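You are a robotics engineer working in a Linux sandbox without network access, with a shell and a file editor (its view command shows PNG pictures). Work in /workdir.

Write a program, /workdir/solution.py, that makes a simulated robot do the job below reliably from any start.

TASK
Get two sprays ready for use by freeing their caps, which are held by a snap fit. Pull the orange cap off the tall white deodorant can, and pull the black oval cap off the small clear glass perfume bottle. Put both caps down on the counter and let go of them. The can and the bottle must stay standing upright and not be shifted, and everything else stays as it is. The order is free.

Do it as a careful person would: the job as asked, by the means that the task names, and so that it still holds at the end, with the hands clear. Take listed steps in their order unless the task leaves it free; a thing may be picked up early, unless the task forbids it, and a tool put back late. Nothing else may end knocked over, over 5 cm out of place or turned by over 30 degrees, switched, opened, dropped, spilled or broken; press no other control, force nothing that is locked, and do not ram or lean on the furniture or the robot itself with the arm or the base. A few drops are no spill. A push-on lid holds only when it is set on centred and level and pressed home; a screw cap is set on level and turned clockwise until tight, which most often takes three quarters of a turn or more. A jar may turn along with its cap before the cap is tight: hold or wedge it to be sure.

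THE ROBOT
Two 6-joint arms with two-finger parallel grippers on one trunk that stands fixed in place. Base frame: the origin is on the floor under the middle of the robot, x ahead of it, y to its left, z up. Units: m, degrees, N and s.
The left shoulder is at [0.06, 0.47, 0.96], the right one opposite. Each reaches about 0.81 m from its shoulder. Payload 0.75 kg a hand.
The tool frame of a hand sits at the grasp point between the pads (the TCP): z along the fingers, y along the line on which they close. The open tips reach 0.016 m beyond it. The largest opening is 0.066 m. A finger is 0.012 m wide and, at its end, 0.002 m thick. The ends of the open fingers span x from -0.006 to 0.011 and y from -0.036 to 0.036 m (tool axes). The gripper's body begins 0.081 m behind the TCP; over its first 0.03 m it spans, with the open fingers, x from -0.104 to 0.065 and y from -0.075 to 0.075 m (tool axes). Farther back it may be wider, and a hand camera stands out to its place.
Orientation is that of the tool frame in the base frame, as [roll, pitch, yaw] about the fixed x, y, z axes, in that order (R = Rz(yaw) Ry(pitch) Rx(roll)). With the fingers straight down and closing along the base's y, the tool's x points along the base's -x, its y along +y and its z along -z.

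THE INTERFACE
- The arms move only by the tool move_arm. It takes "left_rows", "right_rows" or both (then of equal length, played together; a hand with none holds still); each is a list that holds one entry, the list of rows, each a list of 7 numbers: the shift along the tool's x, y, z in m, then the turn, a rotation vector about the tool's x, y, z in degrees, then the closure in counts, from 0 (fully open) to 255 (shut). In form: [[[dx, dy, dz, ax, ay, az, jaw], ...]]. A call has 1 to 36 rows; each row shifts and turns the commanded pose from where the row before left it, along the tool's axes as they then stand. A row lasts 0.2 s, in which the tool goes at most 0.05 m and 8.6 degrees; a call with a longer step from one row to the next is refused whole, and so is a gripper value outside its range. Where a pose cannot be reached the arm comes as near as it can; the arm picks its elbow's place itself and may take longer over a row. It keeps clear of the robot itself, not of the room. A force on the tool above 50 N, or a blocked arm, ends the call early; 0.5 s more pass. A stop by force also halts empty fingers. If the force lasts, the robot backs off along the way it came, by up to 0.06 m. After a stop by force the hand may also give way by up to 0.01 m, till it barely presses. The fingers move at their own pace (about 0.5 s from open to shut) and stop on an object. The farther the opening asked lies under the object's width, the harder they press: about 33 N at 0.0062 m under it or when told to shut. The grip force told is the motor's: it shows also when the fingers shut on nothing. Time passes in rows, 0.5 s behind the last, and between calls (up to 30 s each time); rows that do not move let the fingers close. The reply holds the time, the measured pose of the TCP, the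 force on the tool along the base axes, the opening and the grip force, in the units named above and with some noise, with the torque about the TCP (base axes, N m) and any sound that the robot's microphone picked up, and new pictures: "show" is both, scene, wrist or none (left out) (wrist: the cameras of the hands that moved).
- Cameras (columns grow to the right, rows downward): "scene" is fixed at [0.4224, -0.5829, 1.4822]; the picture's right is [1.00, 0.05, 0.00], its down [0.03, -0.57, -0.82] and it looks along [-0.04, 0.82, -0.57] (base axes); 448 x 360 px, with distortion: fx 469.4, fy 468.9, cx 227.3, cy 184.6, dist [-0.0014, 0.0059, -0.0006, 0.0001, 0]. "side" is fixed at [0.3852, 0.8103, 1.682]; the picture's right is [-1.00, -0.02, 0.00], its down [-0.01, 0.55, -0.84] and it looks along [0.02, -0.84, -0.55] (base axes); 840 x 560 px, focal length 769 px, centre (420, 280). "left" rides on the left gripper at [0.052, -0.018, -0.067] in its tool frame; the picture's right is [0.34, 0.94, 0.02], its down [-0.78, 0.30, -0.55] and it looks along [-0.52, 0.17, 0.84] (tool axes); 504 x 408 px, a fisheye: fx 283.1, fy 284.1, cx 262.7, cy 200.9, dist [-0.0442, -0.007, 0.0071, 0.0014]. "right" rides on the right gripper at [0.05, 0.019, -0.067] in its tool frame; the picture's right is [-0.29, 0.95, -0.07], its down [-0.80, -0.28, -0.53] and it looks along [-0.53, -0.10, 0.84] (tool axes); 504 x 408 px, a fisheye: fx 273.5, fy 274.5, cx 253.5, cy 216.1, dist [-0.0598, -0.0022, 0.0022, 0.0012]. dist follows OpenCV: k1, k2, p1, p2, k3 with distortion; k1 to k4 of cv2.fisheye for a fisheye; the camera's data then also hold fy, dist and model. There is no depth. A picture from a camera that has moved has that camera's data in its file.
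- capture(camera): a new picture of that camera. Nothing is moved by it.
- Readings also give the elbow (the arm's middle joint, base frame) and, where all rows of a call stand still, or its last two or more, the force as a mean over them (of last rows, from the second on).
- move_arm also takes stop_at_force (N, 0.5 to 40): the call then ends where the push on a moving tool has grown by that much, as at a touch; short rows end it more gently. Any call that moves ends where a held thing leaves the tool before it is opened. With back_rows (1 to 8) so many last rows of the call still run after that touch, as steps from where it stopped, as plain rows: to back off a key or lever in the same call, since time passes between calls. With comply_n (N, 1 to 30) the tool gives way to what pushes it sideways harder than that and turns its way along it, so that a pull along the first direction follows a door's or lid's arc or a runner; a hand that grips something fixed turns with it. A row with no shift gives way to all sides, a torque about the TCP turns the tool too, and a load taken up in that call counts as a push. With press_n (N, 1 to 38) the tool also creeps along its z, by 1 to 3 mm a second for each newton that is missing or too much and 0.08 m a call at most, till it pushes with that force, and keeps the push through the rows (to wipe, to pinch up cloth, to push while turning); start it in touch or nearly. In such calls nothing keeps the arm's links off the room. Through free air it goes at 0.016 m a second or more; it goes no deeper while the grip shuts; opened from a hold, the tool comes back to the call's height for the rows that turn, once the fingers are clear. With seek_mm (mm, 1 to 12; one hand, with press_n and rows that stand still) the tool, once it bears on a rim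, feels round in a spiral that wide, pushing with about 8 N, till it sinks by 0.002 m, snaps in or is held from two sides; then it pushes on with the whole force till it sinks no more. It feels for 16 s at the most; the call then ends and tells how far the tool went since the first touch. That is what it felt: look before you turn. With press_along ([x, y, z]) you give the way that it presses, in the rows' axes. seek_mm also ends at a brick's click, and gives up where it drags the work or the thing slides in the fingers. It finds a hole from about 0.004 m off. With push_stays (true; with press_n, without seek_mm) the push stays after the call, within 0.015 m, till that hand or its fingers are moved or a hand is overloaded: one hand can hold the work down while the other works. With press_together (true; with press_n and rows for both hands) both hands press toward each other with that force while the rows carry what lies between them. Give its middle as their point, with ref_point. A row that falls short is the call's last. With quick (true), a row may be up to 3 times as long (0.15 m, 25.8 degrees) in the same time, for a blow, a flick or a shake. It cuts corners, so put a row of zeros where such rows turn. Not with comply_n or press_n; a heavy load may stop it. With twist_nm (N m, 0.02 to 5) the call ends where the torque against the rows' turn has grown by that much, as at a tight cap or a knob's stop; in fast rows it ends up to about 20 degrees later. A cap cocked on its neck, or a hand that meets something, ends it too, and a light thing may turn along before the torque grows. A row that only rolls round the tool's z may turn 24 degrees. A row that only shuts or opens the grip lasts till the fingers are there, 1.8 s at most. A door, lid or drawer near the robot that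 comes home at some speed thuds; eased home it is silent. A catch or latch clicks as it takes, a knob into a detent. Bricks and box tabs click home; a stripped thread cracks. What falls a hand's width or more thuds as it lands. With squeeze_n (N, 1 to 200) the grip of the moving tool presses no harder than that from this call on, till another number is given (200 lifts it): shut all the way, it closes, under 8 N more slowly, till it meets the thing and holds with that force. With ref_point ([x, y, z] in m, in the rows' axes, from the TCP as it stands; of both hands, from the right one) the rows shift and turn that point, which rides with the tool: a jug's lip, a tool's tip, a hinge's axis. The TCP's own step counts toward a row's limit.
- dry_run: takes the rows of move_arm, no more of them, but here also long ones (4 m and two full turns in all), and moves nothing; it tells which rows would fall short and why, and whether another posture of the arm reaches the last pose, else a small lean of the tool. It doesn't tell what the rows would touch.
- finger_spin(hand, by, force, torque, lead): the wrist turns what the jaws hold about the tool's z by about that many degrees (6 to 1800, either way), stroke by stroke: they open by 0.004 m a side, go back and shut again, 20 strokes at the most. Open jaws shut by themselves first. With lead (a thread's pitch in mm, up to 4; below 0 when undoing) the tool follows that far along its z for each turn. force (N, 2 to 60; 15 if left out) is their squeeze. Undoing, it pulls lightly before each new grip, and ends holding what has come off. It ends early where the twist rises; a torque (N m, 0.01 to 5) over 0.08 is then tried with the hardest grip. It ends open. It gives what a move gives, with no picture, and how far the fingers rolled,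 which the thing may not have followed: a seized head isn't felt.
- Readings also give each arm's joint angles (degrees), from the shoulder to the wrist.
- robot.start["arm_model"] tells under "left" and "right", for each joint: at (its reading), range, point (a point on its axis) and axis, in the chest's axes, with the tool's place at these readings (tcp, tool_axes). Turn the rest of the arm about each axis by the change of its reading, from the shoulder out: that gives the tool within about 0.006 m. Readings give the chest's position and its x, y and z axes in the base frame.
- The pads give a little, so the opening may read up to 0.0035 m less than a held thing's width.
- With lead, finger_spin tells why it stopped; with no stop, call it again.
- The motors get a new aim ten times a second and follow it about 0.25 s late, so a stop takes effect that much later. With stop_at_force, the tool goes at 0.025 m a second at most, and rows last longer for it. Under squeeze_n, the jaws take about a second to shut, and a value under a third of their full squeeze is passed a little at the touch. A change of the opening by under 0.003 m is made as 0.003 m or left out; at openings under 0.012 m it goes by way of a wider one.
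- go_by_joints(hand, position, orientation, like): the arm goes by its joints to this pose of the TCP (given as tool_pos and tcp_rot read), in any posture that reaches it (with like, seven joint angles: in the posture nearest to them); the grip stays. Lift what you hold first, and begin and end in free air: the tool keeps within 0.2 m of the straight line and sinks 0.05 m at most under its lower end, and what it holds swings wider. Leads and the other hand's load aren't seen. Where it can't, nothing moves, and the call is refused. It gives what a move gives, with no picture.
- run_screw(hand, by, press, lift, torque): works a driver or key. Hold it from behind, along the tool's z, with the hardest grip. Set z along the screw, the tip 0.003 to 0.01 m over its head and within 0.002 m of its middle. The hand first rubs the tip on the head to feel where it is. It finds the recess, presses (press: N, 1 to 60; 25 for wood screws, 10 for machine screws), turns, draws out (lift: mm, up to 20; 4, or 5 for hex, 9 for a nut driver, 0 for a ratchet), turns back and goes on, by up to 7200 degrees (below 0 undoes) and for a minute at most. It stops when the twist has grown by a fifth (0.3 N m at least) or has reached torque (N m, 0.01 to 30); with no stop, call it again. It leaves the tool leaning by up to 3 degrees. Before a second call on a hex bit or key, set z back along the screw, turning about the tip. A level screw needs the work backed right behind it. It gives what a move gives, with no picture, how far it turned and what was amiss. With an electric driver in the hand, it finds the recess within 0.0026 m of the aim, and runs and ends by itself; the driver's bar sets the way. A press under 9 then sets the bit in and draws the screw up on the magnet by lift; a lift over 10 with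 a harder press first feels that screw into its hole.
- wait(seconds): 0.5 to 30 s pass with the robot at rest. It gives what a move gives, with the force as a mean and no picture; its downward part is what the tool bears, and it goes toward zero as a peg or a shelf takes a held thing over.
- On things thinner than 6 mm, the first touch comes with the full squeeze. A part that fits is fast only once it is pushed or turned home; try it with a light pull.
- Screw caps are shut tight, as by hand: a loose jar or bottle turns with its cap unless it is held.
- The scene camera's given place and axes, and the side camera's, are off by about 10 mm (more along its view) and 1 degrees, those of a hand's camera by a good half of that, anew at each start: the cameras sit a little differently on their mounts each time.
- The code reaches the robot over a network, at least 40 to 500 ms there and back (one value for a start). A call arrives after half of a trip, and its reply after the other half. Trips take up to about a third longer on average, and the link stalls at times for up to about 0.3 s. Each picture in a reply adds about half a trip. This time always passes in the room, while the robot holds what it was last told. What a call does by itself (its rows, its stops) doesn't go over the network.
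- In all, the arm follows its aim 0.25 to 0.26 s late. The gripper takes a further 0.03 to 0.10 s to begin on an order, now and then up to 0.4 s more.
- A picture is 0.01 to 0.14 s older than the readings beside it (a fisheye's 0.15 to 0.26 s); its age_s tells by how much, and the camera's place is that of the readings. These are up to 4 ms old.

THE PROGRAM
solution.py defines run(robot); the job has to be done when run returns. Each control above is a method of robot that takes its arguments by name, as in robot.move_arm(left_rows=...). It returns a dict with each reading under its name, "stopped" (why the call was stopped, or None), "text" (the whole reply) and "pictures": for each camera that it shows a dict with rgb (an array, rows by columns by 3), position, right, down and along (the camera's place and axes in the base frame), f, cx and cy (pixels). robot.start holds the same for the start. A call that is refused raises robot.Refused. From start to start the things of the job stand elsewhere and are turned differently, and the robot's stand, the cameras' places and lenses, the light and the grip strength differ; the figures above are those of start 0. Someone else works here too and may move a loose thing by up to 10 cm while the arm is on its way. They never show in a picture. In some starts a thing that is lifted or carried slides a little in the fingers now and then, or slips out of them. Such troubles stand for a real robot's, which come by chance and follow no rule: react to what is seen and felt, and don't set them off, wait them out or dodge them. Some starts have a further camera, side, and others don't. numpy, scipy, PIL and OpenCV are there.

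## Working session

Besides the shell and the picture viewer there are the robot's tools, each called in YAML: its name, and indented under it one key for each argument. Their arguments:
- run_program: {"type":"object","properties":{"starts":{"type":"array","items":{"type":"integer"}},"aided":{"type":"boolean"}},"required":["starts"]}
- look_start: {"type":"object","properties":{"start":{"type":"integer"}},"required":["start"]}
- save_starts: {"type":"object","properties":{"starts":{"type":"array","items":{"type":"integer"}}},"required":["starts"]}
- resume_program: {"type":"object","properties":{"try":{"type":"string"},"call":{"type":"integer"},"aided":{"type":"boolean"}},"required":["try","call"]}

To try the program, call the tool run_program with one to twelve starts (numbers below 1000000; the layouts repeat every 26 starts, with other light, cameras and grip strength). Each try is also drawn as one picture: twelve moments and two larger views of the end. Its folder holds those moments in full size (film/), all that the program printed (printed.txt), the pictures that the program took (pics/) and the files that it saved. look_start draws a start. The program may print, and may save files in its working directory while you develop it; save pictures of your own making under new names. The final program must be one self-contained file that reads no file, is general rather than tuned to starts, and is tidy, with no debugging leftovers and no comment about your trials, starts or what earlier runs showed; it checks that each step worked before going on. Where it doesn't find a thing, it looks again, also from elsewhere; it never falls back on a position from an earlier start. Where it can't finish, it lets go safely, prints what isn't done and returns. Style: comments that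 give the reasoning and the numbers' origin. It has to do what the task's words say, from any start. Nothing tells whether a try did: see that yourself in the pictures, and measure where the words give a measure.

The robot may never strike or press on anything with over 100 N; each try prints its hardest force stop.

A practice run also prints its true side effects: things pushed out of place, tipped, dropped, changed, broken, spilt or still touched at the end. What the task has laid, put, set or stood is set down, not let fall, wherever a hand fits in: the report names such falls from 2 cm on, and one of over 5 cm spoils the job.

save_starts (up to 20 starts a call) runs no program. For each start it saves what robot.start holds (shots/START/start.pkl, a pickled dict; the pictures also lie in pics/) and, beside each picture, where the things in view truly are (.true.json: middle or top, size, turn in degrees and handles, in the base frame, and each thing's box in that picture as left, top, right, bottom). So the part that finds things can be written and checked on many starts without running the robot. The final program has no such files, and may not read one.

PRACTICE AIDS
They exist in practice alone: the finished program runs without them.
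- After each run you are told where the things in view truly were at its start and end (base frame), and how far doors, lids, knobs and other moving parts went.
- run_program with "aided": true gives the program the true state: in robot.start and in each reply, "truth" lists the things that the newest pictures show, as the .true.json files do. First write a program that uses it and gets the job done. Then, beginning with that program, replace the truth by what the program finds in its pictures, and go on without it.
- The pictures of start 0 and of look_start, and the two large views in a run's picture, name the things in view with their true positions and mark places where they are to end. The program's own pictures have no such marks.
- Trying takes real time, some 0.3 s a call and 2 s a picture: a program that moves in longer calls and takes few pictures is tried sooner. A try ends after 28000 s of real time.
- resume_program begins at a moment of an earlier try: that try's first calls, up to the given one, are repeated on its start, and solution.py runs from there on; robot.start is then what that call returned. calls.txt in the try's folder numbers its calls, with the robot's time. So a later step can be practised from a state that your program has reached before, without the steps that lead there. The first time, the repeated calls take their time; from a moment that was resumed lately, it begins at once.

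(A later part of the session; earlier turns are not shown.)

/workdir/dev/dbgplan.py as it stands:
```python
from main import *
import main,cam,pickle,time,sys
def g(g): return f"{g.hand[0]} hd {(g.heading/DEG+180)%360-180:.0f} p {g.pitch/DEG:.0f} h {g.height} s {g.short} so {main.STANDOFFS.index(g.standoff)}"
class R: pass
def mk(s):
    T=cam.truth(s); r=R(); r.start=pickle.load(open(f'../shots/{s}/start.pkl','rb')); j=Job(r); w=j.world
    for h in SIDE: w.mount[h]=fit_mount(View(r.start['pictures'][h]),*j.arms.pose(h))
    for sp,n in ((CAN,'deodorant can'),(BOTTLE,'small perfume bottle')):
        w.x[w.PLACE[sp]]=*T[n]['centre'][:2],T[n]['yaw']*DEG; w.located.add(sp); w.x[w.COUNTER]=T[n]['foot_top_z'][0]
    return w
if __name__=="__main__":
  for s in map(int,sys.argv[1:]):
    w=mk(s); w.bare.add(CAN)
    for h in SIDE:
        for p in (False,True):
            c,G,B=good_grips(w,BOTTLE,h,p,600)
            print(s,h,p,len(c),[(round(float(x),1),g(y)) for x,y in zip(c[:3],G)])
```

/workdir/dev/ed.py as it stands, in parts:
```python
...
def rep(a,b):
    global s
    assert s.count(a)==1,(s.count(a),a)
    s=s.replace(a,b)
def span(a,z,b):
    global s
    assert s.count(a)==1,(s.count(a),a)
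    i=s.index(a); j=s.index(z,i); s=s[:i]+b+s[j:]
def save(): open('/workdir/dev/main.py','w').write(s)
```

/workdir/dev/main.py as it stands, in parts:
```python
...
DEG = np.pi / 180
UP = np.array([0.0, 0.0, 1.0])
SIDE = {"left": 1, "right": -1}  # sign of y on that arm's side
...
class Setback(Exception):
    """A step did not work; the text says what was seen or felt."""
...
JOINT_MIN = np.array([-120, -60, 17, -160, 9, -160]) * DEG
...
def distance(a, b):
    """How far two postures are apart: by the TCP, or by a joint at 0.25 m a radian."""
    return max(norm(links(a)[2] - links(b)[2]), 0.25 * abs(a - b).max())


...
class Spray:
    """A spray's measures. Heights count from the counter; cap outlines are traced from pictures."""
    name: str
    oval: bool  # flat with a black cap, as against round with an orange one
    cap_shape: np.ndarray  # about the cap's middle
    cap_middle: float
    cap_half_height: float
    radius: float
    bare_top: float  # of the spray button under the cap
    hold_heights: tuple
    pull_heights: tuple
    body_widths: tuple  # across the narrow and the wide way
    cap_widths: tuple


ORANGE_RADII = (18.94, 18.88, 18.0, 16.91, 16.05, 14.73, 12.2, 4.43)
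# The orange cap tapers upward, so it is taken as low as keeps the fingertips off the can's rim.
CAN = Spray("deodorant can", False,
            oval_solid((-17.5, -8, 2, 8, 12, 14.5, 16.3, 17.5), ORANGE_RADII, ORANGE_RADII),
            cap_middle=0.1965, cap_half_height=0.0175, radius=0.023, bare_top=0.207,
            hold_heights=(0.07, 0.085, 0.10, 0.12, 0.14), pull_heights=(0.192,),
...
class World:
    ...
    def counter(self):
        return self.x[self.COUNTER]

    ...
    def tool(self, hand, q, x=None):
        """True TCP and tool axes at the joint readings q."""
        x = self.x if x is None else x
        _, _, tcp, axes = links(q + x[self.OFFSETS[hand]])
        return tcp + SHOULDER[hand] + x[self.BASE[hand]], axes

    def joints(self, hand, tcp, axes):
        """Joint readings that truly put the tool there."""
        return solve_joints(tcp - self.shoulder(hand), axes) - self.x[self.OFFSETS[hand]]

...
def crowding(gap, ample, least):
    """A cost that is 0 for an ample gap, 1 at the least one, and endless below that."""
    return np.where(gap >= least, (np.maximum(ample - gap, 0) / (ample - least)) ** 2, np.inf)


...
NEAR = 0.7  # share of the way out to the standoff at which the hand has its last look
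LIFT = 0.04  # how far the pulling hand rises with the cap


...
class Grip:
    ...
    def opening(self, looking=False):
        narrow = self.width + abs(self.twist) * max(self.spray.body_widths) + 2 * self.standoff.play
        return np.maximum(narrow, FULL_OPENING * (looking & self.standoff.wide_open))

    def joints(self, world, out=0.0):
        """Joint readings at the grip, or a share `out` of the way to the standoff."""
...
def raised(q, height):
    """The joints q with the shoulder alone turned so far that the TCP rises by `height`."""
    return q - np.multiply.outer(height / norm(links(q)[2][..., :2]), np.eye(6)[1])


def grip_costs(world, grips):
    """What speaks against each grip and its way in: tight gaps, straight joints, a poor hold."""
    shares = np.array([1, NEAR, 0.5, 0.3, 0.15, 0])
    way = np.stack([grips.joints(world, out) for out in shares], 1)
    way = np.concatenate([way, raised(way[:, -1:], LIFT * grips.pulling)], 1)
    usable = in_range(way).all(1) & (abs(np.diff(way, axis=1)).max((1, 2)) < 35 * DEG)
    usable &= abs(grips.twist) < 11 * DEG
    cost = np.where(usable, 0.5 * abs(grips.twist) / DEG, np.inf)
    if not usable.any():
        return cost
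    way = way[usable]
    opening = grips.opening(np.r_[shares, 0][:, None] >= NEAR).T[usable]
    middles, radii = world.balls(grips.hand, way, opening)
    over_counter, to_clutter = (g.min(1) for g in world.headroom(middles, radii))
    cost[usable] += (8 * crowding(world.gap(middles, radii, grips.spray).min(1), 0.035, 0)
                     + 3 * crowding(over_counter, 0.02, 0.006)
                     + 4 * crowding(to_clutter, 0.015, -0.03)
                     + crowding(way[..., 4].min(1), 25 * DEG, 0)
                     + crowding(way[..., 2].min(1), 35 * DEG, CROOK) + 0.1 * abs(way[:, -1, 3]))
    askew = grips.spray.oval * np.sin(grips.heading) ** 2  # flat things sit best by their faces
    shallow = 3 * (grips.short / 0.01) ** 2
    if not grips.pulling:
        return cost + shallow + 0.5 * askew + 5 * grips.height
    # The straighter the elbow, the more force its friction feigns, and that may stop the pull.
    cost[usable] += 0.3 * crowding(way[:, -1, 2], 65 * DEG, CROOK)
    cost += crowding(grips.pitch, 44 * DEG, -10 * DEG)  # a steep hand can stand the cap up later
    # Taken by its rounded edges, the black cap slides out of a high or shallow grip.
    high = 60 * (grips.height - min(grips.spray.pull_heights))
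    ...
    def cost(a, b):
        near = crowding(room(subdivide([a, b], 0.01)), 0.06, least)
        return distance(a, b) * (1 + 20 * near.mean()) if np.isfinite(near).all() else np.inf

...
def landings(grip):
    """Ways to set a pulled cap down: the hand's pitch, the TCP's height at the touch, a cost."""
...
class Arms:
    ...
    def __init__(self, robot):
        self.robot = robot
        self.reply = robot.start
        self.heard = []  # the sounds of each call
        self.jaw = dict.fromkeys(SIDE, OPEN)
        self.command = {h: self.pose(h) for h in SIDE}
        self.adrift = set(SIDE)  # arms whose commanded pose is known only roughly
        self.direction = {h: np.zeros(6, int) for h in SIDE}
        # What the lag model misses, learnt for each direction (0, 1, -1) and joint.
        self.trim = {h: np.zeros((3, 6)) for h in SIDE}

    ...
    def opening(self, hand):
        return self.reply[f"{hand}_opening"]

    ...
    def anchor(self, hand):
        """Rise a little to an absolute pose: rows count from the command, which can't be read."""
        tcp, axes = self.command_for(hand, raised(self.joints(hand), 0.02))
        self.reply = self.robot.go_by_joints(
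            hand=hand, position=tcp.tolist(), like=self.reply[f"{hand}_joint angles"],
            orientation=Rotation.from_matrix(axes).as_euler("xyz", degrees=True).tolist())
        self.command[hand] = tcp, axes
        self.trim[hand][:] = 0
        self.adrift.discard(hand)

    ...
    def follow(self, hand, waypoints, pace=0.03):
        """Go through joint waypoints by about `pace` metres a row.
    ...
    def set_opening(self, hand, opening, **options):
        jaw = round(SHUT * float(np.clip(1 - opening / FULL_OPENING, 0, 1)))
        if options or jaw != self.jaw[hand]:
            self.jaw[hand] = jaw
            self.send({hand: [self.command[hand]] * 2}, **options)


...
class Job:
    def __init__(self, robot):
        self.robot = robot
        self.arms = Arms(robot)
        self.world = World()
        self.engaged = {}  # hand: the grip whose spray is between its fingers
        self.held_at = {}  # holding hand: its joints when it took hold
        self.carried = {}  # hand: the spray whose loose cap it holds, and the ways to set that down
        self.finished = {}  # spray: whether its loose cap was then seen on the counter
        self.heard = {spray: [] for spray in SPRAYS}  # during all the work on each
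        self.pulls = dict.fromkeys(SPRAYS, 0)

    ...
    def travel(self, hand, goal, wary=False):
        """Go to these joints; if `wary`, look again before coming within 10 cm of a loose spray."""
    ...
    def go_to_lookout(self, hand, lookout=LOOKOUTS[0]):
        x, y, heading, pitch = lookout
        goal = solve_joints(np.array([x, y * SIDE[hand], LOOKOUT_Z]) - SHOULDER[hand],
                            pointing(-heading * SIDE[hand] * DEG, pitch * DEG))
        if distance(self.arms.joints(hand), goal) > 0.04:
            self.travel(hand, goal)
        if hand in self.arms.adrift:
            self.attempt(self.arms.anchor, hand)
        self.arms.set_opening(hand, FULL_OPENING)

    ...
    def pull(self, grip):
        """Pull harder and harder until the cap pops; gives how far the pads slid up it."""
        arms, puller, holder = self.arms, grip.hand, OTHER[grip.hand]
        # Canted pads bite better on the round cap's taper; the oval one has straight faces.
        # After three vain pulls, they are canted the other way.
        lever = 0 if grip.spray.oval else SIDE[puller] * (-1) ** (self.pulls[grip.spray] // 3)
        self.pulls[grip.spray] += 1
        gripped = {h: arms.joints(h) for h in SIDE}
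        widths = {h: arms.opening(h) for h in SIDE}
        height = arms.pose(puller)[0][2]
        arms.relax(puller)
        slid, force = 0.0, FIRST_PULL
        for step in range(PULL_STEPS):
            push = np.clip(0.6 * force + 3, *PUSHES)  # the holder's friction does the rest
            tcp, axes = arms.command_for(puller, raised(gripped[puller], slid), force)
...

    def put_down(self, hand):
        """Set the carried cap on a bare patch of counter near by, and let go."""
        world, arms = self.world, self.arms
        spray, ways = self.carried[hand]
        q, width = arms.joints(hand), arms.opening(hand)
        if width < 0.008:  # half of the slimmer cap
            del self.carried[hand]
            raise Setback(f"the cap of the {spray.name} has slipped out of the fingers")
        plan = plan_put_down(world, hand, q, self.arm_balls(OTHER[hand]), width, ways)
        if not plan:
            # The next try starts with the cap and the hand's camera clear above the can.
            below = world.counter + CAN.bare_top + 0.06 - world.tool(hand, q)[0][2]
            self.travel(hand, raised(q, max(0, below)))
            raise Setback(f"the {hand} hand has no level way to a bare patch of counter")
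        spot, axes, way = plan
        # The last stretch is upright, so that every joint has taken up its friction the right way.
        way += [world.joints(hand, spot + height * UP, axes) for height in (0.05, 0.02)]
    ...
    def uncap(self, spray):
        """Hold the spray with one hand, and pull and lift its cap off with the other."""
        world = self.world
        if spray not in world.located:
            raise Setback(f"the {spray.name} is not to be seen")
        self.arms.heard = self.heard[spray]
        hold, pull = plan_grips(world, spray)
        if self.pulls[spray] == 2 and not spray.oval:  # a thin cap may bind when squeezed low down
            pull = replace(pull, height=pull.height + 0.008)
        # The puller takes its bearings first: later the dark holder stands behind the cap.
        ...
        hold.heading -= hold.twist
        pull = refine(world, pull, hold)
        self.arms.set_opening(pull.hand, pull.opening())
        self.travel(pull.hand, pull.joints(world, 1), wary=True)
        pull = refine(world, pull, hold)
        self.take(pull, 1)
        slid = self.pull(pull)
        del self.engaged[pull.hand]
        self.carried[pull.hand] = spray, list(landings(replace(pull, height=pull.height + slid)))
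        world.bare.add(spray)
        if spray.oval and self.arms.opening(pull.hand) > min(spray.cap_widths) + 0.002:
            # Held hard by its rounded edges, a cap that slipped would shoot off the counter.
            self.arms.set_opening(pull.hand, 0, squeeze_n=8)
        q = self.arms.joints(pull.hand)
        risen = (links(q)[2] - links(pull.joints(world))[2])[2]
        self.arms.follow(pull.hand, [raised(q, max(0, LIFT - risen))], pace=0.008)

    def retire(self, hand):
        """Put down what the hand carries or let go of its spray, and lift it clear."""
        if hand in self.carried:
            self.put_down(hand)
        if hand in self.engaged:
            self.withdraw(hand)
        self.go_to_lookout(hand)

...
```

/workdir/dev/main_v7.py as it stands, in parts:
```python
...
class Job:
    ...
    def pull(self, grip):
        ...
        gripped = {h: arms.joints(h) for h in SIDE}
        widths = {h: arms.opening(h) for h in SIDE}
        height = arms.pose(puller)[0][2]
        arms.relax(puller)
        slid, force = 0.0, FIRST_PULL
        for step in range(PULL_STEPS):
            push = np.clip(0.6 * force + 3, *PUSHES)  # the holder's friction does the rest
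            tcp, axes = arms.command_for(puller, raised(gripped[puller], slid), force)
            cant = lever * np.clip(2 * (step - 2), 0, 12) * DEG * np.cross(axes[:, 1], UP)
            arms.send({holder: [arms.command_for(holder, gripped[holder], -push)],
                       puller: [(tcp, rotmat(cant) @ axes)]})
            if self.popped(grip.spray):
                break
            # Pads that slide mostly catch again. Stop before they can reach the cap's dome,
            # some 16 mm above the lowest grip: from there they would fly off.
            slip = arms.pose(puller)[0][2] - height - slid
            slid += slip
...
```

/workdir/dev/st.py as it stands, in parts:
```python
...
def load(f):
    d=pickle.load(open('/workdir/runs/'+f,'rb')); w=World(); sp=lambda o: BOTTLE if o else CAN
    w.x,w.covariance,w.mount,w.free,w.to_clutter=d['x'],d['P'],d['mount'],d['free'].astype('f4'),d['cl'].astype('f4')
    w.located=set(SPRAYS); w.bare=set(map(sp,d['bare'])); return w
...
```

View /workdir/runs/059_start3041/film/07_216s.png

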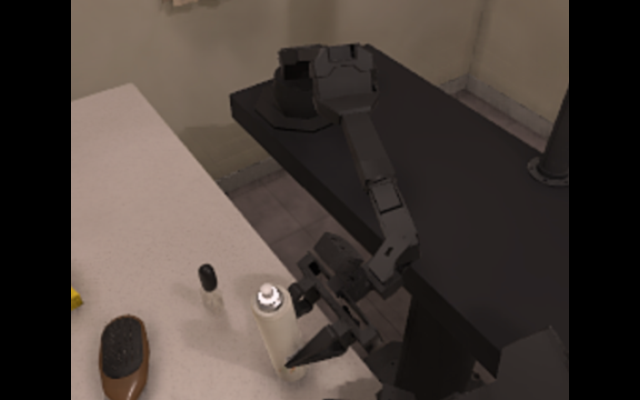

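resume_program:
  try: "059_start3041"
  call: 94
  aided: true

```text
start 3041: the program ran to its end; ended at 198 s after 2 calls; force stops 0; side effects: deodorant is still touched; deodorant/cap is still touched; picture: runs/060_start3041/film.png
truly, at the start (base frame, m): deodorant can middle [0.455, 0.07, 0.958], turned 46.0 degrees; small perfume bottle middle [0.488, -0.071, 0.894], turned -74.0 degrees; deodorant cap middle [0.455, 0.07, 1.06], turned 46.0 degrees; black perfume cap middle [0.488, -0.071, 0.941], turned -74.0 degrees
truly, at the end (base frame, m): deodorant can middle [0.457, 0.072, 0.958], turned 46.0 degrees; small perfume bottle middle [0.489, -0.07, 0.894], turned -73.0 degrees; deodorant cap middle [0.456, 0.069, 1.091], turned 47.0 degrees; deodorant button middle [0.458, 0.071, 1.061], slid to -0.0 (shut 0.0, open 0.003); black perfume cap middle [0.489, -0.07, 0.941], turned -73.0 degrees; hairbrush middle [0.642, -0.019, 0.883], turned -108.0 degrees; nail brush middle [0.699, 0.232, 0.88], turned -134.0 degrees; top vanity drawer middle [0.654, 0.323, 0.747], slid to 0.0 (shut 0.0, open 0.575); comb middle [0.804, -0.033, 0.865], turned -81.0 degrees; yellow sponge middle [0.677, -0.237, 0.877]; hair dryer middle [0.836, 0.229, 0.892], turned -152.0 degrees; lid middle [0.777, -0.228, 0.912], turned -90.0 degrees; clay mask jar middle [0.777, -0.228, 0.888], turned -90.0 degrees
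truly, parts that move: left vanity cupboard door turns from 0 (shut) to 108 (open) degrees: 0 at the start, 0 to 0 on the way, 0 at the end; top vanity drawer slides from 0 (shut) to 575 (open) mm: 0 at the start, 0 to 0 on the way, 0 at the end; deodorant button slides from 0 (shut) to 3 (open) mm: -0 at the start, -0 to -0 on the way, -0 at the end
scene {'name': 'deodorant can', 'centre': [0.457, 0.072, 0.958], 'yaw': 46.0, 'tilt': 0, 'foot_top_z': [0.863, 1.053]}
scene {'name': 'deodorant cap', 'centre': [0.456, 0.069, 1.091], 'yaw': 47.0, 'tilt': 9, 'foot_top_z': [1.07, 1.113]}
scene {'name': 'deodorant button', 'centre': [0.458, 0.071, 1.061], 'handles': [[0.458, 0.071, 1.067]], 'moves': 'slides', 'axis': [-0.01, 0.0, -1.0], 'now': -0.0, 'shut_open': [0.0, 0.003]}
right {'name': 'deodorant can', 'centre': [0.457, 0.072, 0.958], 'yaw': 46.0, 'tilt': 0, 'foot_top_z': [0.863, 1.053]}
right {'name': 'deodorant cap', 'centre': [0.456, 0.069, 1.091], 'yaw': 47.0, 'tilt': 9, 'foot_top_z': [1.07, 1.113]}
right {'name': 'deodorant button', 'centre': [0.458, 0.071, 1.061], 'handles': [[0.458, 0.071, 1.067]], 'moves': 'slides', 'axis': [-0.01, 0.0, -1.0], 'now': -0.0, 'shut_open': [0.0, 0.003]}
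```

```bash
cd /workdir; python3 - <<'E'
import pickle, numpy as np
np.set_printoptions(precision=4,suppress=True,linewidth=160)
L=pickle.load(open('/workdir/runs/059_start3041/log.pkl','rb'))
for k in [87]+list(range(92,99)):
    n,kw,r=L[k]; print(k,r['clock'],r['left_opening'],r['left_grip_force'],r['left_tool_pos'],r['left_tcp_rot'],r['left_joint angles'],'|',r['right_tool_pos'],r['right_tcp_rot'],r['right_opening'])
print(np.array(L[95][1]['left_rows'][0])); print(np.array(L[96][1]['left_rows'][0]))
E
```

```text
87 187.1 0.0372 32.2 [0.4584, 0.0826, 1.0555] [-178.9, 25.8, 138.1] [44.2, 22.4, 0.0, 63.6, 0.1, 68.2, 2.0] | [0.448, 0.0763, 0.9311] [175.4, 71.8, 174.8] 0.0444
92 194.2 0.0376 32.7 [0.4533, 0.0802, 1.0599] [169.2, 25.8, 132.6] [48.8, 22.2, 0.0, 63.7, -12.3, 69.0, 5.7] | [0.4488, 0.0767, 0.9339] [172.9, 71.8, 172.3] 0.0444
93 196.1 0.0364 32.7 [0.4579, 0.08, 1.089] [167.3, 29.6, 130.5] [48.8, 20.7, 0.0, 61.9, -13.3, 68.3, 4.4] | [0.4491, 0.0763, 0.9309] [175.3, 71.3, 174.8] 0.0444
94 197.5 0.0364 32.9 [0.4579, 0.0799, 1.0891] [167.3, 29.6, 130.5] [48.8, 20.6, 0.0, 61.9, -13.3, 68.3, 4.4] | [0.4496, 0.0763, 0.9313] [175.1, 70.5, 174.5] 0.0444
95 198.9 0.0364 32.5 [0.4578, 0.0799, 1.0882] [167.4, 29.5, 130.5] [48.8, 20.6, 0.0, 62.0, -13.3, 68.3, 4.4] | [0.4496, 0.0763, 0.9313] [175.1, 70.5, 174.5] 0.0444
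96 204.7 0.0364 32.7 [0.4799, 0.252, 0.9019] [-177.5, 26.0, 144.5] [24.4, 14.2, 0.0, 106.8, 13.1, 34.6, -21.0] | [0.4484, 0.0777, 0.9264] [174.4, 70.2, 174.1] 0.0436
97 206.1 0.0364 32.5 [0.4798, 0.252, 0.8942] [-177.5, 26.1, 144.5] [24.4, 15.0, 0.0, 107.4, 13.6, 33.1, -21.6] | [0.4484, 0.0777, 0.9264] [174.4, 70.2, 174.1] 0.0436
98 207.4 0.0364 32.9 [0.479, 0.252, 0.8915] [-177.5, 26.1, 144.3] [24.4, 15.1, 0.0, 107.9, 13.9, 32.6, -22.1] | [0.4484, 0.0777, 0.9264] [174.4, 70.2, 174.1] 0.0436
[[ -0.0023   0.0016  -0.0075  -0.0009  -0.8055  -0.1697 255.    ]
 [  0.       0.       0.       0.       0.       0.     255.    ]
 [  0.       0.       0.       0.       0.       0.     255.    ]]
[[  0.0015  -0.0155   0.0041   0.7909   0.4501   1.3889 255.    ]
 [ -0.001   -0.0142  -0.0027   0.7821  -0.2872   1.2473 255.    ]
 [  0.0104   0.0198   0.0009   0.6676   1.2998  -1.1218 255.    ]
 [  0.0092   0.0188  -0.001    0.6085   0.9268  -1.2739 255.    ]
 [  0.0093   0.0182  -0.0016   0.6427   0.8151  -1.3131 255.    ]
 [  0.0095   0.0176  -0.0022   0.6719   0.7008  -1.349  255.    ]
 [  0.0096   0.017   -0.0027   0.6962   0.5843  -1.3816 255.    ]
 [  0.0096   0.0163  -0.0032   0.7153   0.4659  -1.4108 255.    ]
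 [  0.0097   0.0157  -0.0037   0.7291   0.3459  -1.4367 255.    ]
 [  0.0097   0.015   -0.0042   0.7376   0.2245  -1.459  255.    ]
 [  0.0096   0.0144  -0.0046   0.7408   0.1023  -1.4779 255.    ]
 [  0.0096   0.0137  -0.005    0.7385  -0.0207  -1.4933 255.    ]
 [  0.0065   0.0016   0.0278   0.3363   0.6928  -0.0719 255.    ]
 [  0.0064   0.0008   0.0193   0.1566  -0.0439   0.011  255.    ]
 [  0.0075   0.0008   0.0187   0.0985  -0.0341  -0.0222 255.    ]
 [  0.0086   0.0007   0.0181   0.0372  -0.0222  -0.0506 255.    ]
 [  0.0096   0.0007   0.0174  -0.0268  -0.0082  -0.0737 255.    ]
 [  0.0106   0.0007   0.0167  -0.093    0.0079  -0.0915 255.    ]
 [  0.0115   0.0006   0.0159  -0.1609   0.0259  -0.1036 255.    ]
 [  0.0124   0.0006   0.015   -0.2301   0.0459  -0.1099 255.    ]
 [  0.0065   0.0004   0.0135   0.0469  -0.023   -0.0138 255.    ]
 [  0.007    0.0005   0.0131  -0.0226  -0.0059  -0.0346 255.    ]
 [  0.       0.       0.       0.       0.       0.     255.    ]
 [  0.       0.       0.       0.       0.       0.     255.    ]]
```

```bash
cd /workdir; cat > dev/lifts.py <<'E'
import pickle, numpy as np, glob, re, sys
np.set_printoptions(precision=2,suppress=True,linewidth=160)
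for d in sorted(sum((glob.glob('/workdir/runs/'+p) for p in sys.argv[1:]),[])):
    try: L=pickle.load(open(d+'/log.pkl','rb'))
    except Exception: continue
    T=open(d+'/dbg.txt').read()
    out=[]
    for k,(n,kw,r) in enumerate(L):
        if 'pop' in (r.get('heard') or ''):
            m=[x for x in re.findall(r'#(\d+) took (\w+) .* h ([\d.]+)',T) if int(x[0])<=k+1][-1]; h=m[1]; z0=L[int(m[0])][2][h+'_tool_pos'][2]
            j=k+1
            while j<len(L)-1 and len(L[j][1].get(h+'_rows',[[]])[0])<12: j+=1
            s=pickle.load(open(d+f'/state{m[0]}.pkl','rb'))
            out.append(f"{'can' if float(m[2])>.15 else 'bot'} {[round((L[i][2][h+'_tool_pos'][2]-z0)*1e3) for i in range(k-1,j)]} trim {np.degrees(s['trim'][h][1:,1])}")
    print(d[-13:],' | '.join(out))
E
python3 dev/lifts.py '051*' '052*' '059*'
```

```text
051_start3016 bot [0, 3, 4, 37] trim [0. 0.] | can [0, 21, 21, 40] trim [-0.28 -0.2 ]
051_start3017 bot [0, 11, 15, 31] trim [-0.24 -0.01] | can [0, 20, 19, 42] trim [-0.21 -0.03]
051_start3018 bot [2, 34, 34, 42] trim [0. 0.] | can [1, 33, 32, 37] trim [-0.06  0.19]
051_start3019 bot [0, 10, 11, 41] trim [-0.05  0.25] | can [6, 36, 32, 33] trim [-0.    0.36]
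051_start3020 bot [0, 6, 9, 42] trim [-0.26 -0.21] | can [0, 7, 7, 41] trim [-0.11 -0.07]
051_start3021 bot [0, 14, 12, 62] trim [0. 0.] | can [3, 32, 33, 39] trim [0.09 0.  ]
051_start3022 bot [0, 12, 12, 37] trim [-0.12 -0.09] | can [0, 8, 9, 44] trim [-0.03  0.  ]
051_start3023 bot [3, 34, 34, 42] trim [0. 0.] | can [0, 0, 3, 3, 42] trim [-0.  0.]
051_start3024 bot [3, 52, 57, 54] trim [0. 0.] | can [0, 23, 23, 38] trim [-0.06  0.  ]
051_start3025 bot [0, 10, 13, 42] trim [-0.14  0.  ] | can [0, 11, 11, 40] trim [-0.19  0.  ]
051_start3026 bot [0, 3, 3, 37] trim [0. 0.] | can [0, 16, 17, 38] trim [0.26 0.31]
051_start3027 bot [1, 43, 44, 44] trim [0. 0.] | can [0, 26, 28, 41] trim [-0.06  0.  ]
052_start3028 bot [0, 12, 13, 39] trim [0. 0.]
052_start3029 bot [0, 16, 18, 45] trim [-0.3  -0.08] | can [0, 7, 6, 38] trim [-0.08 -0.1 ]
052_start3030 bot [0, 10, 11, 36] trim [0. 0.] | can [4, 21, 20, 34] trim [-0.19  0.  ]
052_start3031 bot [0, 4, 4, 39] trim [0. 0.] | can [0, 15, 15, 34] trim [-0.07  0.07]
052_start3032 bot [0, 30, 30, 39] trim [-0.18  0.  ] | can [2, 28, 28, 38] trim [-0.18  0.  ]
052_start3033 bot [2, 40, 41, 41] trim [0. 0.] | can [11, 66, 66, 66] trim [0.01 0.  ]
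052_start3034 bot [0, 14, 14, 38] trim [-0.22  0.  ] | can [0, 0, 7, 7, 44] trim [-0.15  0.  ]
052_start3035 bot [2, 42, 36, 40] trim [0. 0.] | can [3, 54, 54, 54] trim [-0.14 -0.14]
052_start3036 bot [0, 42, 43, 43] trim [-0.2  0. ] | can [2, 38, 39, 40] trim [-0.12 -0.17]
052_start3037 bot [0, 16, 19, 40] trim [0. 0.] | can [0, 5, 3, 39] trim [-0.  0.]
052_start3038 bot [0, 29, 29, 38] trim [-0.06  0.11] | can [0, 3, 4, 36] trim [-0.06  0.11]
052_start3039 bot [0, 3, 3, 39] trim [-0.19 -0.23] | can [0, 9, 10, 37] trim [-0.08  0.  ]
059_start3040 bot [0, 7, 10, 34] trim [0. 0.] | can [0, 4, 5, 38] trim [-0.09  0.  ]
059_start3041 can [4, 33, 34, 33] trim [-0.12  0.86] | bot [-1, 41, 42, 42] trim [-0.3   0.24]
059_start3042 bot [0, 4, 5, 6, 44] trim [-0.21  0.  ] | can [1, 8, 9, 39] trim [-0.27 -0.2 ]
059_start3043 bot [0, 6, 1, 37] trim [0. 0.] | can [1, 8, 8, 37] trim [0. 0.]
059_start3044 bot [0, 44, 44, 44] trim [-0.08 -0.09] | can [4, 21, 21, 38] trim [-0.13 -0.09]
059_start3045 bot [0, 12, 20, 45] trim [0. 0.] | can [1, 9, 9, 37] trim [0. 0.]
059_start3046 bot [0, 6, 6, 40] trim [-0.11  0.  ] | can [0, 2, 2, 40] trim [-0.14  0.  ]
059_start3047 bot [1, 30, 34, 39] trim [0.1 0. ] | can [5, 27, 27, 39] trim [-0.21  0.07]
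059_start3048 bot [0, 22, 22, 36] trim [-0.16  0.  ] | can [8, 34, 34, 37] trim [-0.16  0.  ]
059_start3049 bot [1, 35, 34, 34] trim [-0.15  0.34] | can [4, 15, 16, 38] trim [-0.13  0.  ]
059_start3050 bot [1, 43, 34, 34, 25] trim [-0.33  0.3 ] | can [3, 8, 8, 42] trim [0. 0.]
059_start3051 bot [0, 11, 5, 32] trim [-0.18  0.16] | can [3, 10, 10, 39] trim [-0.18  0.16]
```

```bash
cd /workdir; python3 - <<'E'
import pickle, numpy as np
np.set_printoptions(precision=4,suppress=True,linewidth=160)
L=pickle.load(open('/workdir/runs/059_start3041/log.pkl','rb'))
for k in list(range(37,44))+list(range(141,148)):
    n,kw,r=L[k]; print(k,r['left_tool_pos'],r['left_tcp_rot'],r['left_joint angles'],np.array(kw['left_rows'][0])[:,:6].sum(0))
E
cat runs/0{37,45,46,48,51,52,59}*/dbg.txt | grep " settle " | awk '{print $4}' | sort -n | tail -20 | tr '\n' ' '; echo;  cat runs/0{37,45,46,48,51,52,59}*/dbg.txt | grep " settle " | awk '$4>1.0' | cut -c1-160
```

```text
37 [0.4821, -0.0442, 1.0008] [-178.3, 30.1, 123.9] [49.1, 56.1, 0.0, 15.4, 5.3, 78.9, -7.2] [ 0.0328  0.0196  0.1038  0.5492  4.8623 -0.7679]
38 [0.489, -0.0576, 0.9404] [-177.9, 29.2, 124.4] [49.4, 59.4, 0.0, 20.3, 5.4, 71.5, -7.2] [ 0.0192 -0.0021  0.0597  0.2203  0.8763 -0.4094]
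39 [0.4896, -0.0589, 0.974] [-178.0, 31.9, 124.3] [49.3, 60.0, 0.0, 13.5, 5.5, 75.0, -6.9] [-0.0164 -0.0013 -0.0289 -0.2804 -2.7057  0.3111]
40 [0.4875, -0.0577, 0.9362] [-178.1, 28.6, 124.5] [49.6, 60.0, 0.0, 19.8, 5.0, 72.1, -6.8] [ 0.0198  0.0013  0.0275  0.0359  3.2515 -0.096 ]
41 [0.4897, -0.0592, 0.9517] [-178.3, 30.1, 124.4] [49.5, 60.6, 0.0, 16.2, 5.0, 73.5, -6.8] [-0.0177  0.0038 -0.026  -0.4461 -3.2577  0.0655]
42 [0.4876, -0.0552, 0.9236] [-178.0, 27.3, 124.5] [49.4, 60.4, 0.0, 21.0, 5.1, 71.7, -7.1] [ 0.0154  0.0003  0.0181  0.302   2.6861 -0.1978]
43 [0.4889, -0.0575, 0.9413] [-178.0, 29.1, 124.5] [49.4, 59.6, 0.0, 19.8, 5.2, 71.9, -7.0] [-0.0115 -0.0008 -0.0156 -0.1182 -2.0804  0.2089]
141 [0.4827, -0.0453, 0.9945] [-178.2, 30.3, 124.0] [49.0, 54.0, 0.0, 20.7, 5.5, 75.5, -7.5] [-0.1649 -0.0964  0.3489 12.6563 -2.5844 18.0866]
142 [0.4932, -0.0571, 0.9365] [-177.6, 29.5, 124.8] [49.0, 60.2, 0.0, 19.7, 5.8, 71.1, -7.3] [ 0.0133  0.0018  0.0555 -0.0197 -0.0385 -0.5802]
143 [0.4935, -0.0572, 0.9302] [-177.8, 29.2, 124.7] [49.0, 60.2, 0.0, 20.8, 5.6, 70.3, -7.5] [-0.0109 -0.0018 -0.0182 -0.2154 -1.6843  0.3644]
144 [0.4922, -0.0576, 0.9414] [-177.9, 29.6, 124.7] [49.2, 60.2, 0.0, 18.7, 5.4, 71.9, -7.1] [-0.0022 -0.0018 -0.0054  0.0479 -0.1317  0.1178]
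145 [0.4908, -0.0539, 0.9204] [-177.8, 27.8, 124.8] [49.1, 59.5, 0.0, 23.5, 5.4, 69.6, -7.4] [ 0.018   0.0001  0.0256  0.2873  2.8417 -0.1673]
146 [0.491, -0.0563, 0.9304] [-177.7, 29.0, 124.5] [49.1, 58.8, 0.0, 23.4, 5.8, 69.3, -7.8] [-0.0159 -0.0023 -0.0238 -0.1349 -2.7511  0.3298]
147 [0.4928, -0.0583, 0.9446] [-178.0, 30.5, 124.3] [49.1, 58.8, 0.0, 21.1, 5.6, 70.0, -7.7] [-0.0041 -0.0005 -0.0046 -0.1161 -0.7577  0.0132]
0.95 0.96 0.96 0.96 0.96 0.97 0.97 0.97 0.97 0.99 0.99 1.00 1.02 1.27 1.39 1.78 2.09 2.13 3.23 4.46 
#101 settle right 1.02 [-0.7  0.7  0.5] [ 0.2 -0.   0. ] q [51.4 33.7 43.4  0.1 79.4 11. ] [-19.4, -22.6, -12.9]
#100 settle right 1.39 [0.1 0.7 2.1] [ 0.5 -0.  -0.1] q [46.1 25.7 61.9  0.3 48.4  4.1] [-7.0, -7.1, -2.3]
#46 settle left 1.78 [ 1.8  0.1 -0.8] [0.2 0.3 0.1] q [-43.6  66.4  27.6 -65.6  39.2  73.2] [-21.9, 18.9, 3.9]
#107 settle right 1.27 [ 1.  -0.7 -0.2] [-0.  -0.1 -0. ] q [56.6 24.7 66.5  0.1 45.2  0.4] [3.1, 4.3, 8.0]
#46 settle left 2.09 [ 0.3 -0.1  3.1] [-0.1 -0.3  0.1] q [-43.8  64.8  30.3 -67.4  37.7  75.5] [-14.8, 16.0, 3.5]
#106 settle right 2.13 [ 0.1 -1.   3.2] [ 0.5 -0.4  0.3] q [ 50.5  66.8  19.4 -94.1   9.5  98.6] [6.0, 5.7, -18.9]
#43 settle left 3.23 [ 0.2  0.1 -4.8] [0.5 0.5 0.1] q [-49.4  59.6  19.8  -5.2  71.9   7. ] [-3.9, 2.7, -6.3]
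#147 settle left 4.46 [ 1.1 -0.4  6.7] [-0.6 -0.6 -0.2] q [-49.1  58.8  21.1  -5.6  70.    7.7] [-4.7, 6.5, -7.4]
```

```bash
cd /workdir; python3 - <<'E'
import glob,re
for d in sorted(sum((glob.glob(f'/workdir/runs/0{n}*') for n in (37,45,46,48,51,52,59)),[])):
    T=open(d+'/dbg.txt').read()
    for m in re.finditer(r'#(\d+) slid (\w+) (\[.*\])\n#(\d+) settle \w+ ([\d.]+) .* q \[([^\]]*)\]',T):
        q=[float(x) for x in m[6].split()]
        if q[2]<27: print(d[-4:],int(d[-4:])%26,m[2],m[3],int(m[4])-int(m[1]),m[5],q)
E
```

```text
2083 3 right [-0.2 -0.1 -0.7] 0 0.24 [51.2, 68.8, 26.8, -118.1, 13.4, 123.5]
2109 3 right [-1.   0.5 -0.7] 1 0.27 [46.6, 69.2, 25.7, 122.9, 10.7, -118.2]
2109 3 right [ 0.2 -0.4  0.1] 0 0.45 [49.8, 68.8, 22.8, -99.3, 10.4, 104.5]
2114 8 left [-0.2  0.3 -0.3] 0 0.23 [-62.1, 64.1, 25.6, 31.2, 30.7, -37.0]
2122 16 left [ 1.1  1.5 -2. ] 3 0.56 [-55.9, 67.7, 26.1, 13.8, 11.5, -14.9]
3019 3 right [-3.9  2.2 -0.1] 5 2.13 [50.5, 66.8, 19.4, -94.1, 9.5, 98.6]
3024 8 left [-0.5 -0.4 -1.4] 0 0.90 [-62.2, 64.4, 25.2, 31.4, 30.8, -37.2]
3031 15 left [-0.7  0.9  0.3] 0 0.86 [-71.2, 67.6, 26.7, 59.5, 72.4, -86.6]
3041 25 left [ 0.3  0.  -5.7] 5 3.23 [-49.4, 59.6, 19.8, -5.2, 71.9, 7.0]
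3041 25 left [ 1.5  0.8 -1.4] 5 4.46 [-49.1, 58.8, 21.1, -5.6, 70.0, 7.7]
3045 3 left [ 0.7 -0.5 -1.1] 0 0.70 [-43.5, 67.0, 26.8, -66.2, 40.0, 73.7]
3045 3 right [ 0.6 -0.6 -0.9] 0 0.86 [46.2, 69.0, 26.2, 121.2, 11.9, -116.6]
```

```bash
cd /workdir/dev; cp main_v7.py main.py; python3 - <<'E'
from ed import *
rep('''    cap_widths: tuple

''','''    cap_widths: tuple

    @property
    def lift(self):
        """How far the cap must rise to pass the spray button by twice the arm's sag of 11 mm."""
        return self.bare_top - (self.cap_middle - self.cap_half_height) + 0.022

''')
rep('''LIFT = 0.04  # how far the pulling hand rises with the cap
''','')
rep("raised(way[:, -1:], LIFT * grips.pulling)","raised(way[:, -1:], grips.spray.lift * grips.pulling)")
rep('''    askew = grips.spray.oval''','''    # With its elbow all but straight, the arm overshoots each correction by centimetres.
    cost[usable] += 6 * crowding(way[:, -1, 2], 26 * DEG, JOINT_MIN[2])
    askew = grips.spray.oval''')
rep('''        self.trim[hand][:] = 0
        self.adrift''','''        self.adrift''')
rep('''        if distance(self.arms.joints(hand), goal) > 0.04:
            self.travel(hand, goal)
''','''        if distance(self.arms.joints(hand), goal) > 0.04:
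            self.travel(hand, goal)
        self.arms.trim[hand][:] = 0  # it holds only near the posture where it was learnt
''')
rep("self.carried = {}  # hand: the spray whose loose cap it holds, and the ways to set that down","self.carried = {}  # hand: the grip by which it holds a loose cap")
rep('''        # After three vain pulls, they are canted the other way.
        lever = 0 if grip.spray.oval else SIDE[puller] * (-1) ** (self.pulls[grip.spray] // 3)
''','''        # After each vain pull, they are canted sooner and the other way.
        vain = self.pulls[grip.spray]
        lever = 0 if grip.spray.oval else SIDE[puller] * (-1) ** vain
''')
rep("cant = lever * np.clip(2 * (step - 2), 0, 12) * DEG * np.cross(axes[:, 1], UP)","cant = lever * np.clip(2 * step + 4 * vain - 4, 0, 12) * DEG * np.cross(axes[:, 1], UP)")
rep('''    def put_down(self, hand):
        """Set the carried cap on a bare patch of counter near by, and let go."""
        world, arms = self.world, self.arms
        spray, ways = self.carried[hand]
        q, width = arms.joints(hand), arms.opening(hand)
        if width < 0.008:  # half of the slimmer cap
            del self.carried[hand]
            raise Setback(f"the cap of the {spray.name} has slipped out of the fingers")
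''','''    def lift(self, grip):
        """Raise the loose cap until it is well over the spray button, which it would drag along."""
        world, arms, hand = self.world, self.arms, grip.hand
        start, rise = arms.joints(hand), 0.0
        goal = world.counter + grip.height + grip.spray.lift
        for _ in range(4):
            tcp, axes = world.tool(hand, arms.joints(hand))
            missing = goal - (tcp + grip.short * axes[:, 2])[2]
            if missing < 0.004:
                return
            rise += missing
            arms.follow(hand, [raised(start, rise)], pace=0.008)
        raise Setback(f"the {hand} hand does not get the cap clear of the {grip.spray.name}")

    def put_down(self, hand):
        """Lift the loose cap, set it on a bare patch of counter near by, and let go."""
        world, arms, grip = self.world, self.arms, self.carried[hand]
        spray, width = grip.spray, arms.opening(hand)
        if width < 0.008:  # half of the slimmer cap
            del self.carried[hand]
            raise Setback(f"the cap of the {spray.name} has slipped out of the fingers")
        if spray.oval and width > min(spray.cap_widths) + 0.002:
            # Held hard by its rounded edges, a cap that slipped would shoot off the counter.
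            arms.set_opening(hand, 0, squeeze_n=8)
        self.lift(grip)
        q, ways = arms.joints(hand), list(landings(grip))
''')
rep('"""Hold the spray with one hand, and pull and lift its cap off with the other."""','"""Hold the spray with one hand, and pull its cap loose with the other."""')
span('''        self.carried[pull.hand] = spray, list(''','''
    def retire(''','''        self.carried[pull.hand] = replace(pull, height=pull.height + slid)
        world.bare.add(spray)
''')
save()
E
diff main.py main_v7.py; awk 'length>100' main.py; python3 -m pyflakes main.py; ls t*.py; cat ed.py
```

```text
190,194d189
<     @property
<     def lift(self):
<         """How far the cap must rise to pass the spray button by twice the arm's sag of 11 mm."""
<         return self.bare_top - (self.cap_middle - self.cap_half_height) + 0.022
< 
707a703
> LIFT = 0.04  # how far the pulling hand rises with the cap
761c757
<     way = np.concatenate([way, raised(way[:, -1:], grips.spray.lift * grips.pulling)], 1)
---
>     way = np.concatenate([way, raised(way[:, -1:], LIFT * grips.pulling)], 1)
776,777d771
<     # With its elbow all but straight, the arm overshoots each correction by centimetres.
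<     cost[usable] += 6 * crowding(way[:, -1, 2], 26 * DEG, JOINT_MIN[2])
1002a997
>         self.trim[hand][:] = 0
1097c1092
<         self.carried = {}  # hand: the grip by which it holds a loose cap
---
>         self.carried = {}  # hand: the spray whose loose cap it holds, and the ways to set that down
1209d1203
<         self.arms.trim[hand][:] = 0  # it holds only near the posture where it was learnt
1275,1277c1269,1270
<         # After each vain pull, they are canted sooner and the other way.
<         vain = self.pulls[grip.spray]
<         lever = 0 if grip.spray.oval else SIDE[puller] * (-1) ** vain
---
>         # After three vain pulls, they are canted the other way.
>         lever = 0 if grip.spray.oval else SIDE[puller] * (-1) ** (self.pulls[grip.spray] // 3)
1287c1280
<             cant = lever * np.clip(2 * step + 4 * vain - 4, 0, 12) * DEG * np.cross(axes[:, 1], UP)
---
>             cant = lever * np.clip(2 * (step - 2), 0, 12) * DEG * np.cross(axes[:, 1], UP)
1306,1319d1298
<     def lift(self, grip):
<         """Raise the loose cap until it is well over the spray button, which it would drag along."""
<         world, arms, hand = self.world, self.arms, grip.hand
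<         start, rise = arms.joints(hand), 0.0
<         goal = world.counter + grip.height + grip.spray.lift
<         for _ in range(4):
<             tcp, axes = world.tool(hand, arms.joints(hand))
<             missing = goal - (tcp + grip.short * axes[:, 2])[2]
<             if missing < 0.004:
<                 return
<             rise += missing
<             arms.follow(hand, [raised(start, rise)], pace=0.008)
<         raise Setback(f"the {hand} hand does not get the cap clear of the {grip.spray.name}")
< 
1321,1323c1300,1303
<         """Lift the loose cap, set it on a bare patch of counter near by, and let go."""
<         world, arms, grip = self.world, self.arms, self.carried[hand]
<         spray, width = grip.spray, arms.opening(hand)
---
>         """Set the carried cap on a bare patch of counter near by, and let go."""
>         world, arms = self.world, self.arms
>         spray, ways = self.carried[hand]
>         q, width = arms.joints(hand), arms.opening(hand)
1327,1331d1306
<         if spray.oval and width > min(spray.cap_widths) + 0.002:
<             # Held hard by its rounded edges, a cap that slipped would shoot off the counter.
<             arms.set_opening(hand, 0, squeeze_n=8)
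<         self.lift(grip)
<         q, ways = arms.joints(hand), list(landings(grip))
1356c1331
<         """Hold the spray with one hand, and pull its cap loose with the other."""
---
>         """Hold the spray with one hand, and pull and lift its cap off with the other."""
1381c1356
<         self.carried[pull.hand] = replace(pull, height=pull.height + slid)
---
>         self.carried[pull.hand] = spray, list(landings(replace(pull, height=pull.height + slid)))
1382a1358,1363
>         if spray.oval and self.arms.opening(pull.hand) > min(spray.cap_widths) + 0.002:
>             # Held hard by its rounded edges, a cap that slipped would shoot off the counter.
>             self.arms.set_opening(pull.hand, 0, squeeze_n=8)
>         q = self.arms.joints(pull.hand)
>         risen = (links(q)[2] - links(pull.joints(world))[2])[2]
>         self.arms.follow(pull.hand, [raised(q, max(0, LIFT - risen))], pace=0.008)
t1.py
t13.py
t2.py
t3.py
t4.py
t5.py
t6.py
testplan.py
testput.py
s=open('/workdir/dev/main.py').read()
def rep(a,b):
    global s
    assert s.count(a)==1,(s.count(a),a)
    s=s.replace(a,b)
def span(a,z,b):
    global s
    assert s.count(a)==1,(s.count(a),a)
    i=s.index(a); j=s.index(z,i); s=s[:i]+b+s[j:]
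def save(): open('/workdir/dev/main.py','w').write(s)
python3.13: No module named pyflakes
```

```bash
cd /workdir/dev; cp main.py main_v8.py; cat testplan.py; cat testput.py; nproc
```

```text
from main import *
import cam,pickle,time,sys
def g(g): return f"{g.hand[0]} hd {(g.heading/DEG+180)%360-180:.0f} p {g.pitch/DEG:.0f} h {g.height} s {g.short} so {STANDOFFS.index(g.standoff)}"
class R: pass
for s in map(int,sys.argv[1:]) if sys.argv[1:] else range(26):
    T=cam.truth(s); r=R(); r.start=pickle.load(open(f'../shots/{s}/start.pkl','rb')); j=Job(r); w=j.world
    for h in SIDE: w.mount[h]=fit_mount(View(r.start['pictures'][h]),*j.arms.pose(h))
    for sp,n in ((CAN,'deodorant can'),(BOTTLE,'small perfume bottle')):
        w.x[w.PLACE[sp]]=*T[n]['centre'][:2],T[n]['yaw']*DEG; w.located.add(sp); w.x[w.COUNTER]=T[n]['foot_top_z'][0]
    o=[]
    for sp in SPRAYS:
        t=time.time()
        try:
            a,b=plan_grips(w,sp); A,B=(w.balls(k.hand,k.joints(w),k.width) for k in (a,b))
            o.append(f"{g(a)} / {g(b)} gaps {w.gap(*A,sp)*1e3:.0f} {w.gap(*B,sp)*1e3:.0f} {ball_gap(A,B)*1e3:.0f} {time.time()-t:.0f}s")
        except Setback as e: o.append(str(e))
        w.bare.add(sp)
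    print(s,' || '.join(o),flush=True)
from dbgplan import *
for s in map(int,sys.argv[1:]):
    w=mk(s); T=cam.truth(s); o=[]
    cells=grid(w.MAP_X,w.MAP_Y).reshape(len(w.MAP_X),-1,2); plain=(cells[...,0]>.31)&(cells[...,0]<.58)
    w.free,w.to_clutter=(w.CELL*cv2.distanceTransform(np.uint8(m),cv2.DIST_L2,5) for m in (plain,plain|(cells[...,0]<.4)))
    for sp in SPRAYS:
        try:
            a,b=plan_grips(w,sp); b=refine(w,b,a); a=refine(w,a,b); t=time.time()
            look={h:solve_joints(np.array([.33,.27*SIDE[h],LOOKOUT_Z])-SHOULDER[h],pointing(-35*SIDE[h]*DEG,62*DEG)) for h in SIDE}
            for G,oth in ((b,w.balls(a.hand,look[a.hand])),(a,w.balls(b.hand,look[b.hand])),(b,a.balls(w))):
                plan_route(w,G.hand,look[G.hand],G.joints(w,1),oth,G.opening(True))
            w.bare.add(sp); t=time.time()
            q=raised(b.joints(w),LIFT); P=plan_put_down(w,b.hand,q,a.balls(w),b.width,list(landings(b)))
            if not P: o.append('UP'); plan_route(w,b.hand,q,raised(q,.12),a.balls(w),b.width); P=plan_put_down(w,b.hand,raised(q,.12),a.balls(w),b.width,list(landings(b)))
            spot,axes,high=P; w.laid[sp]=spot
            o.append(f"{g(b)} -> {((spot-w.foot(sp))*1e3).round()} p {np.degrees(np.arcsin(-axes[2,2])):.0f} {time.time()-t:.0f}s")
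        except Setback as e: o.append(str(e))
    print(s,' || '.join(o),flush=True)
2
```

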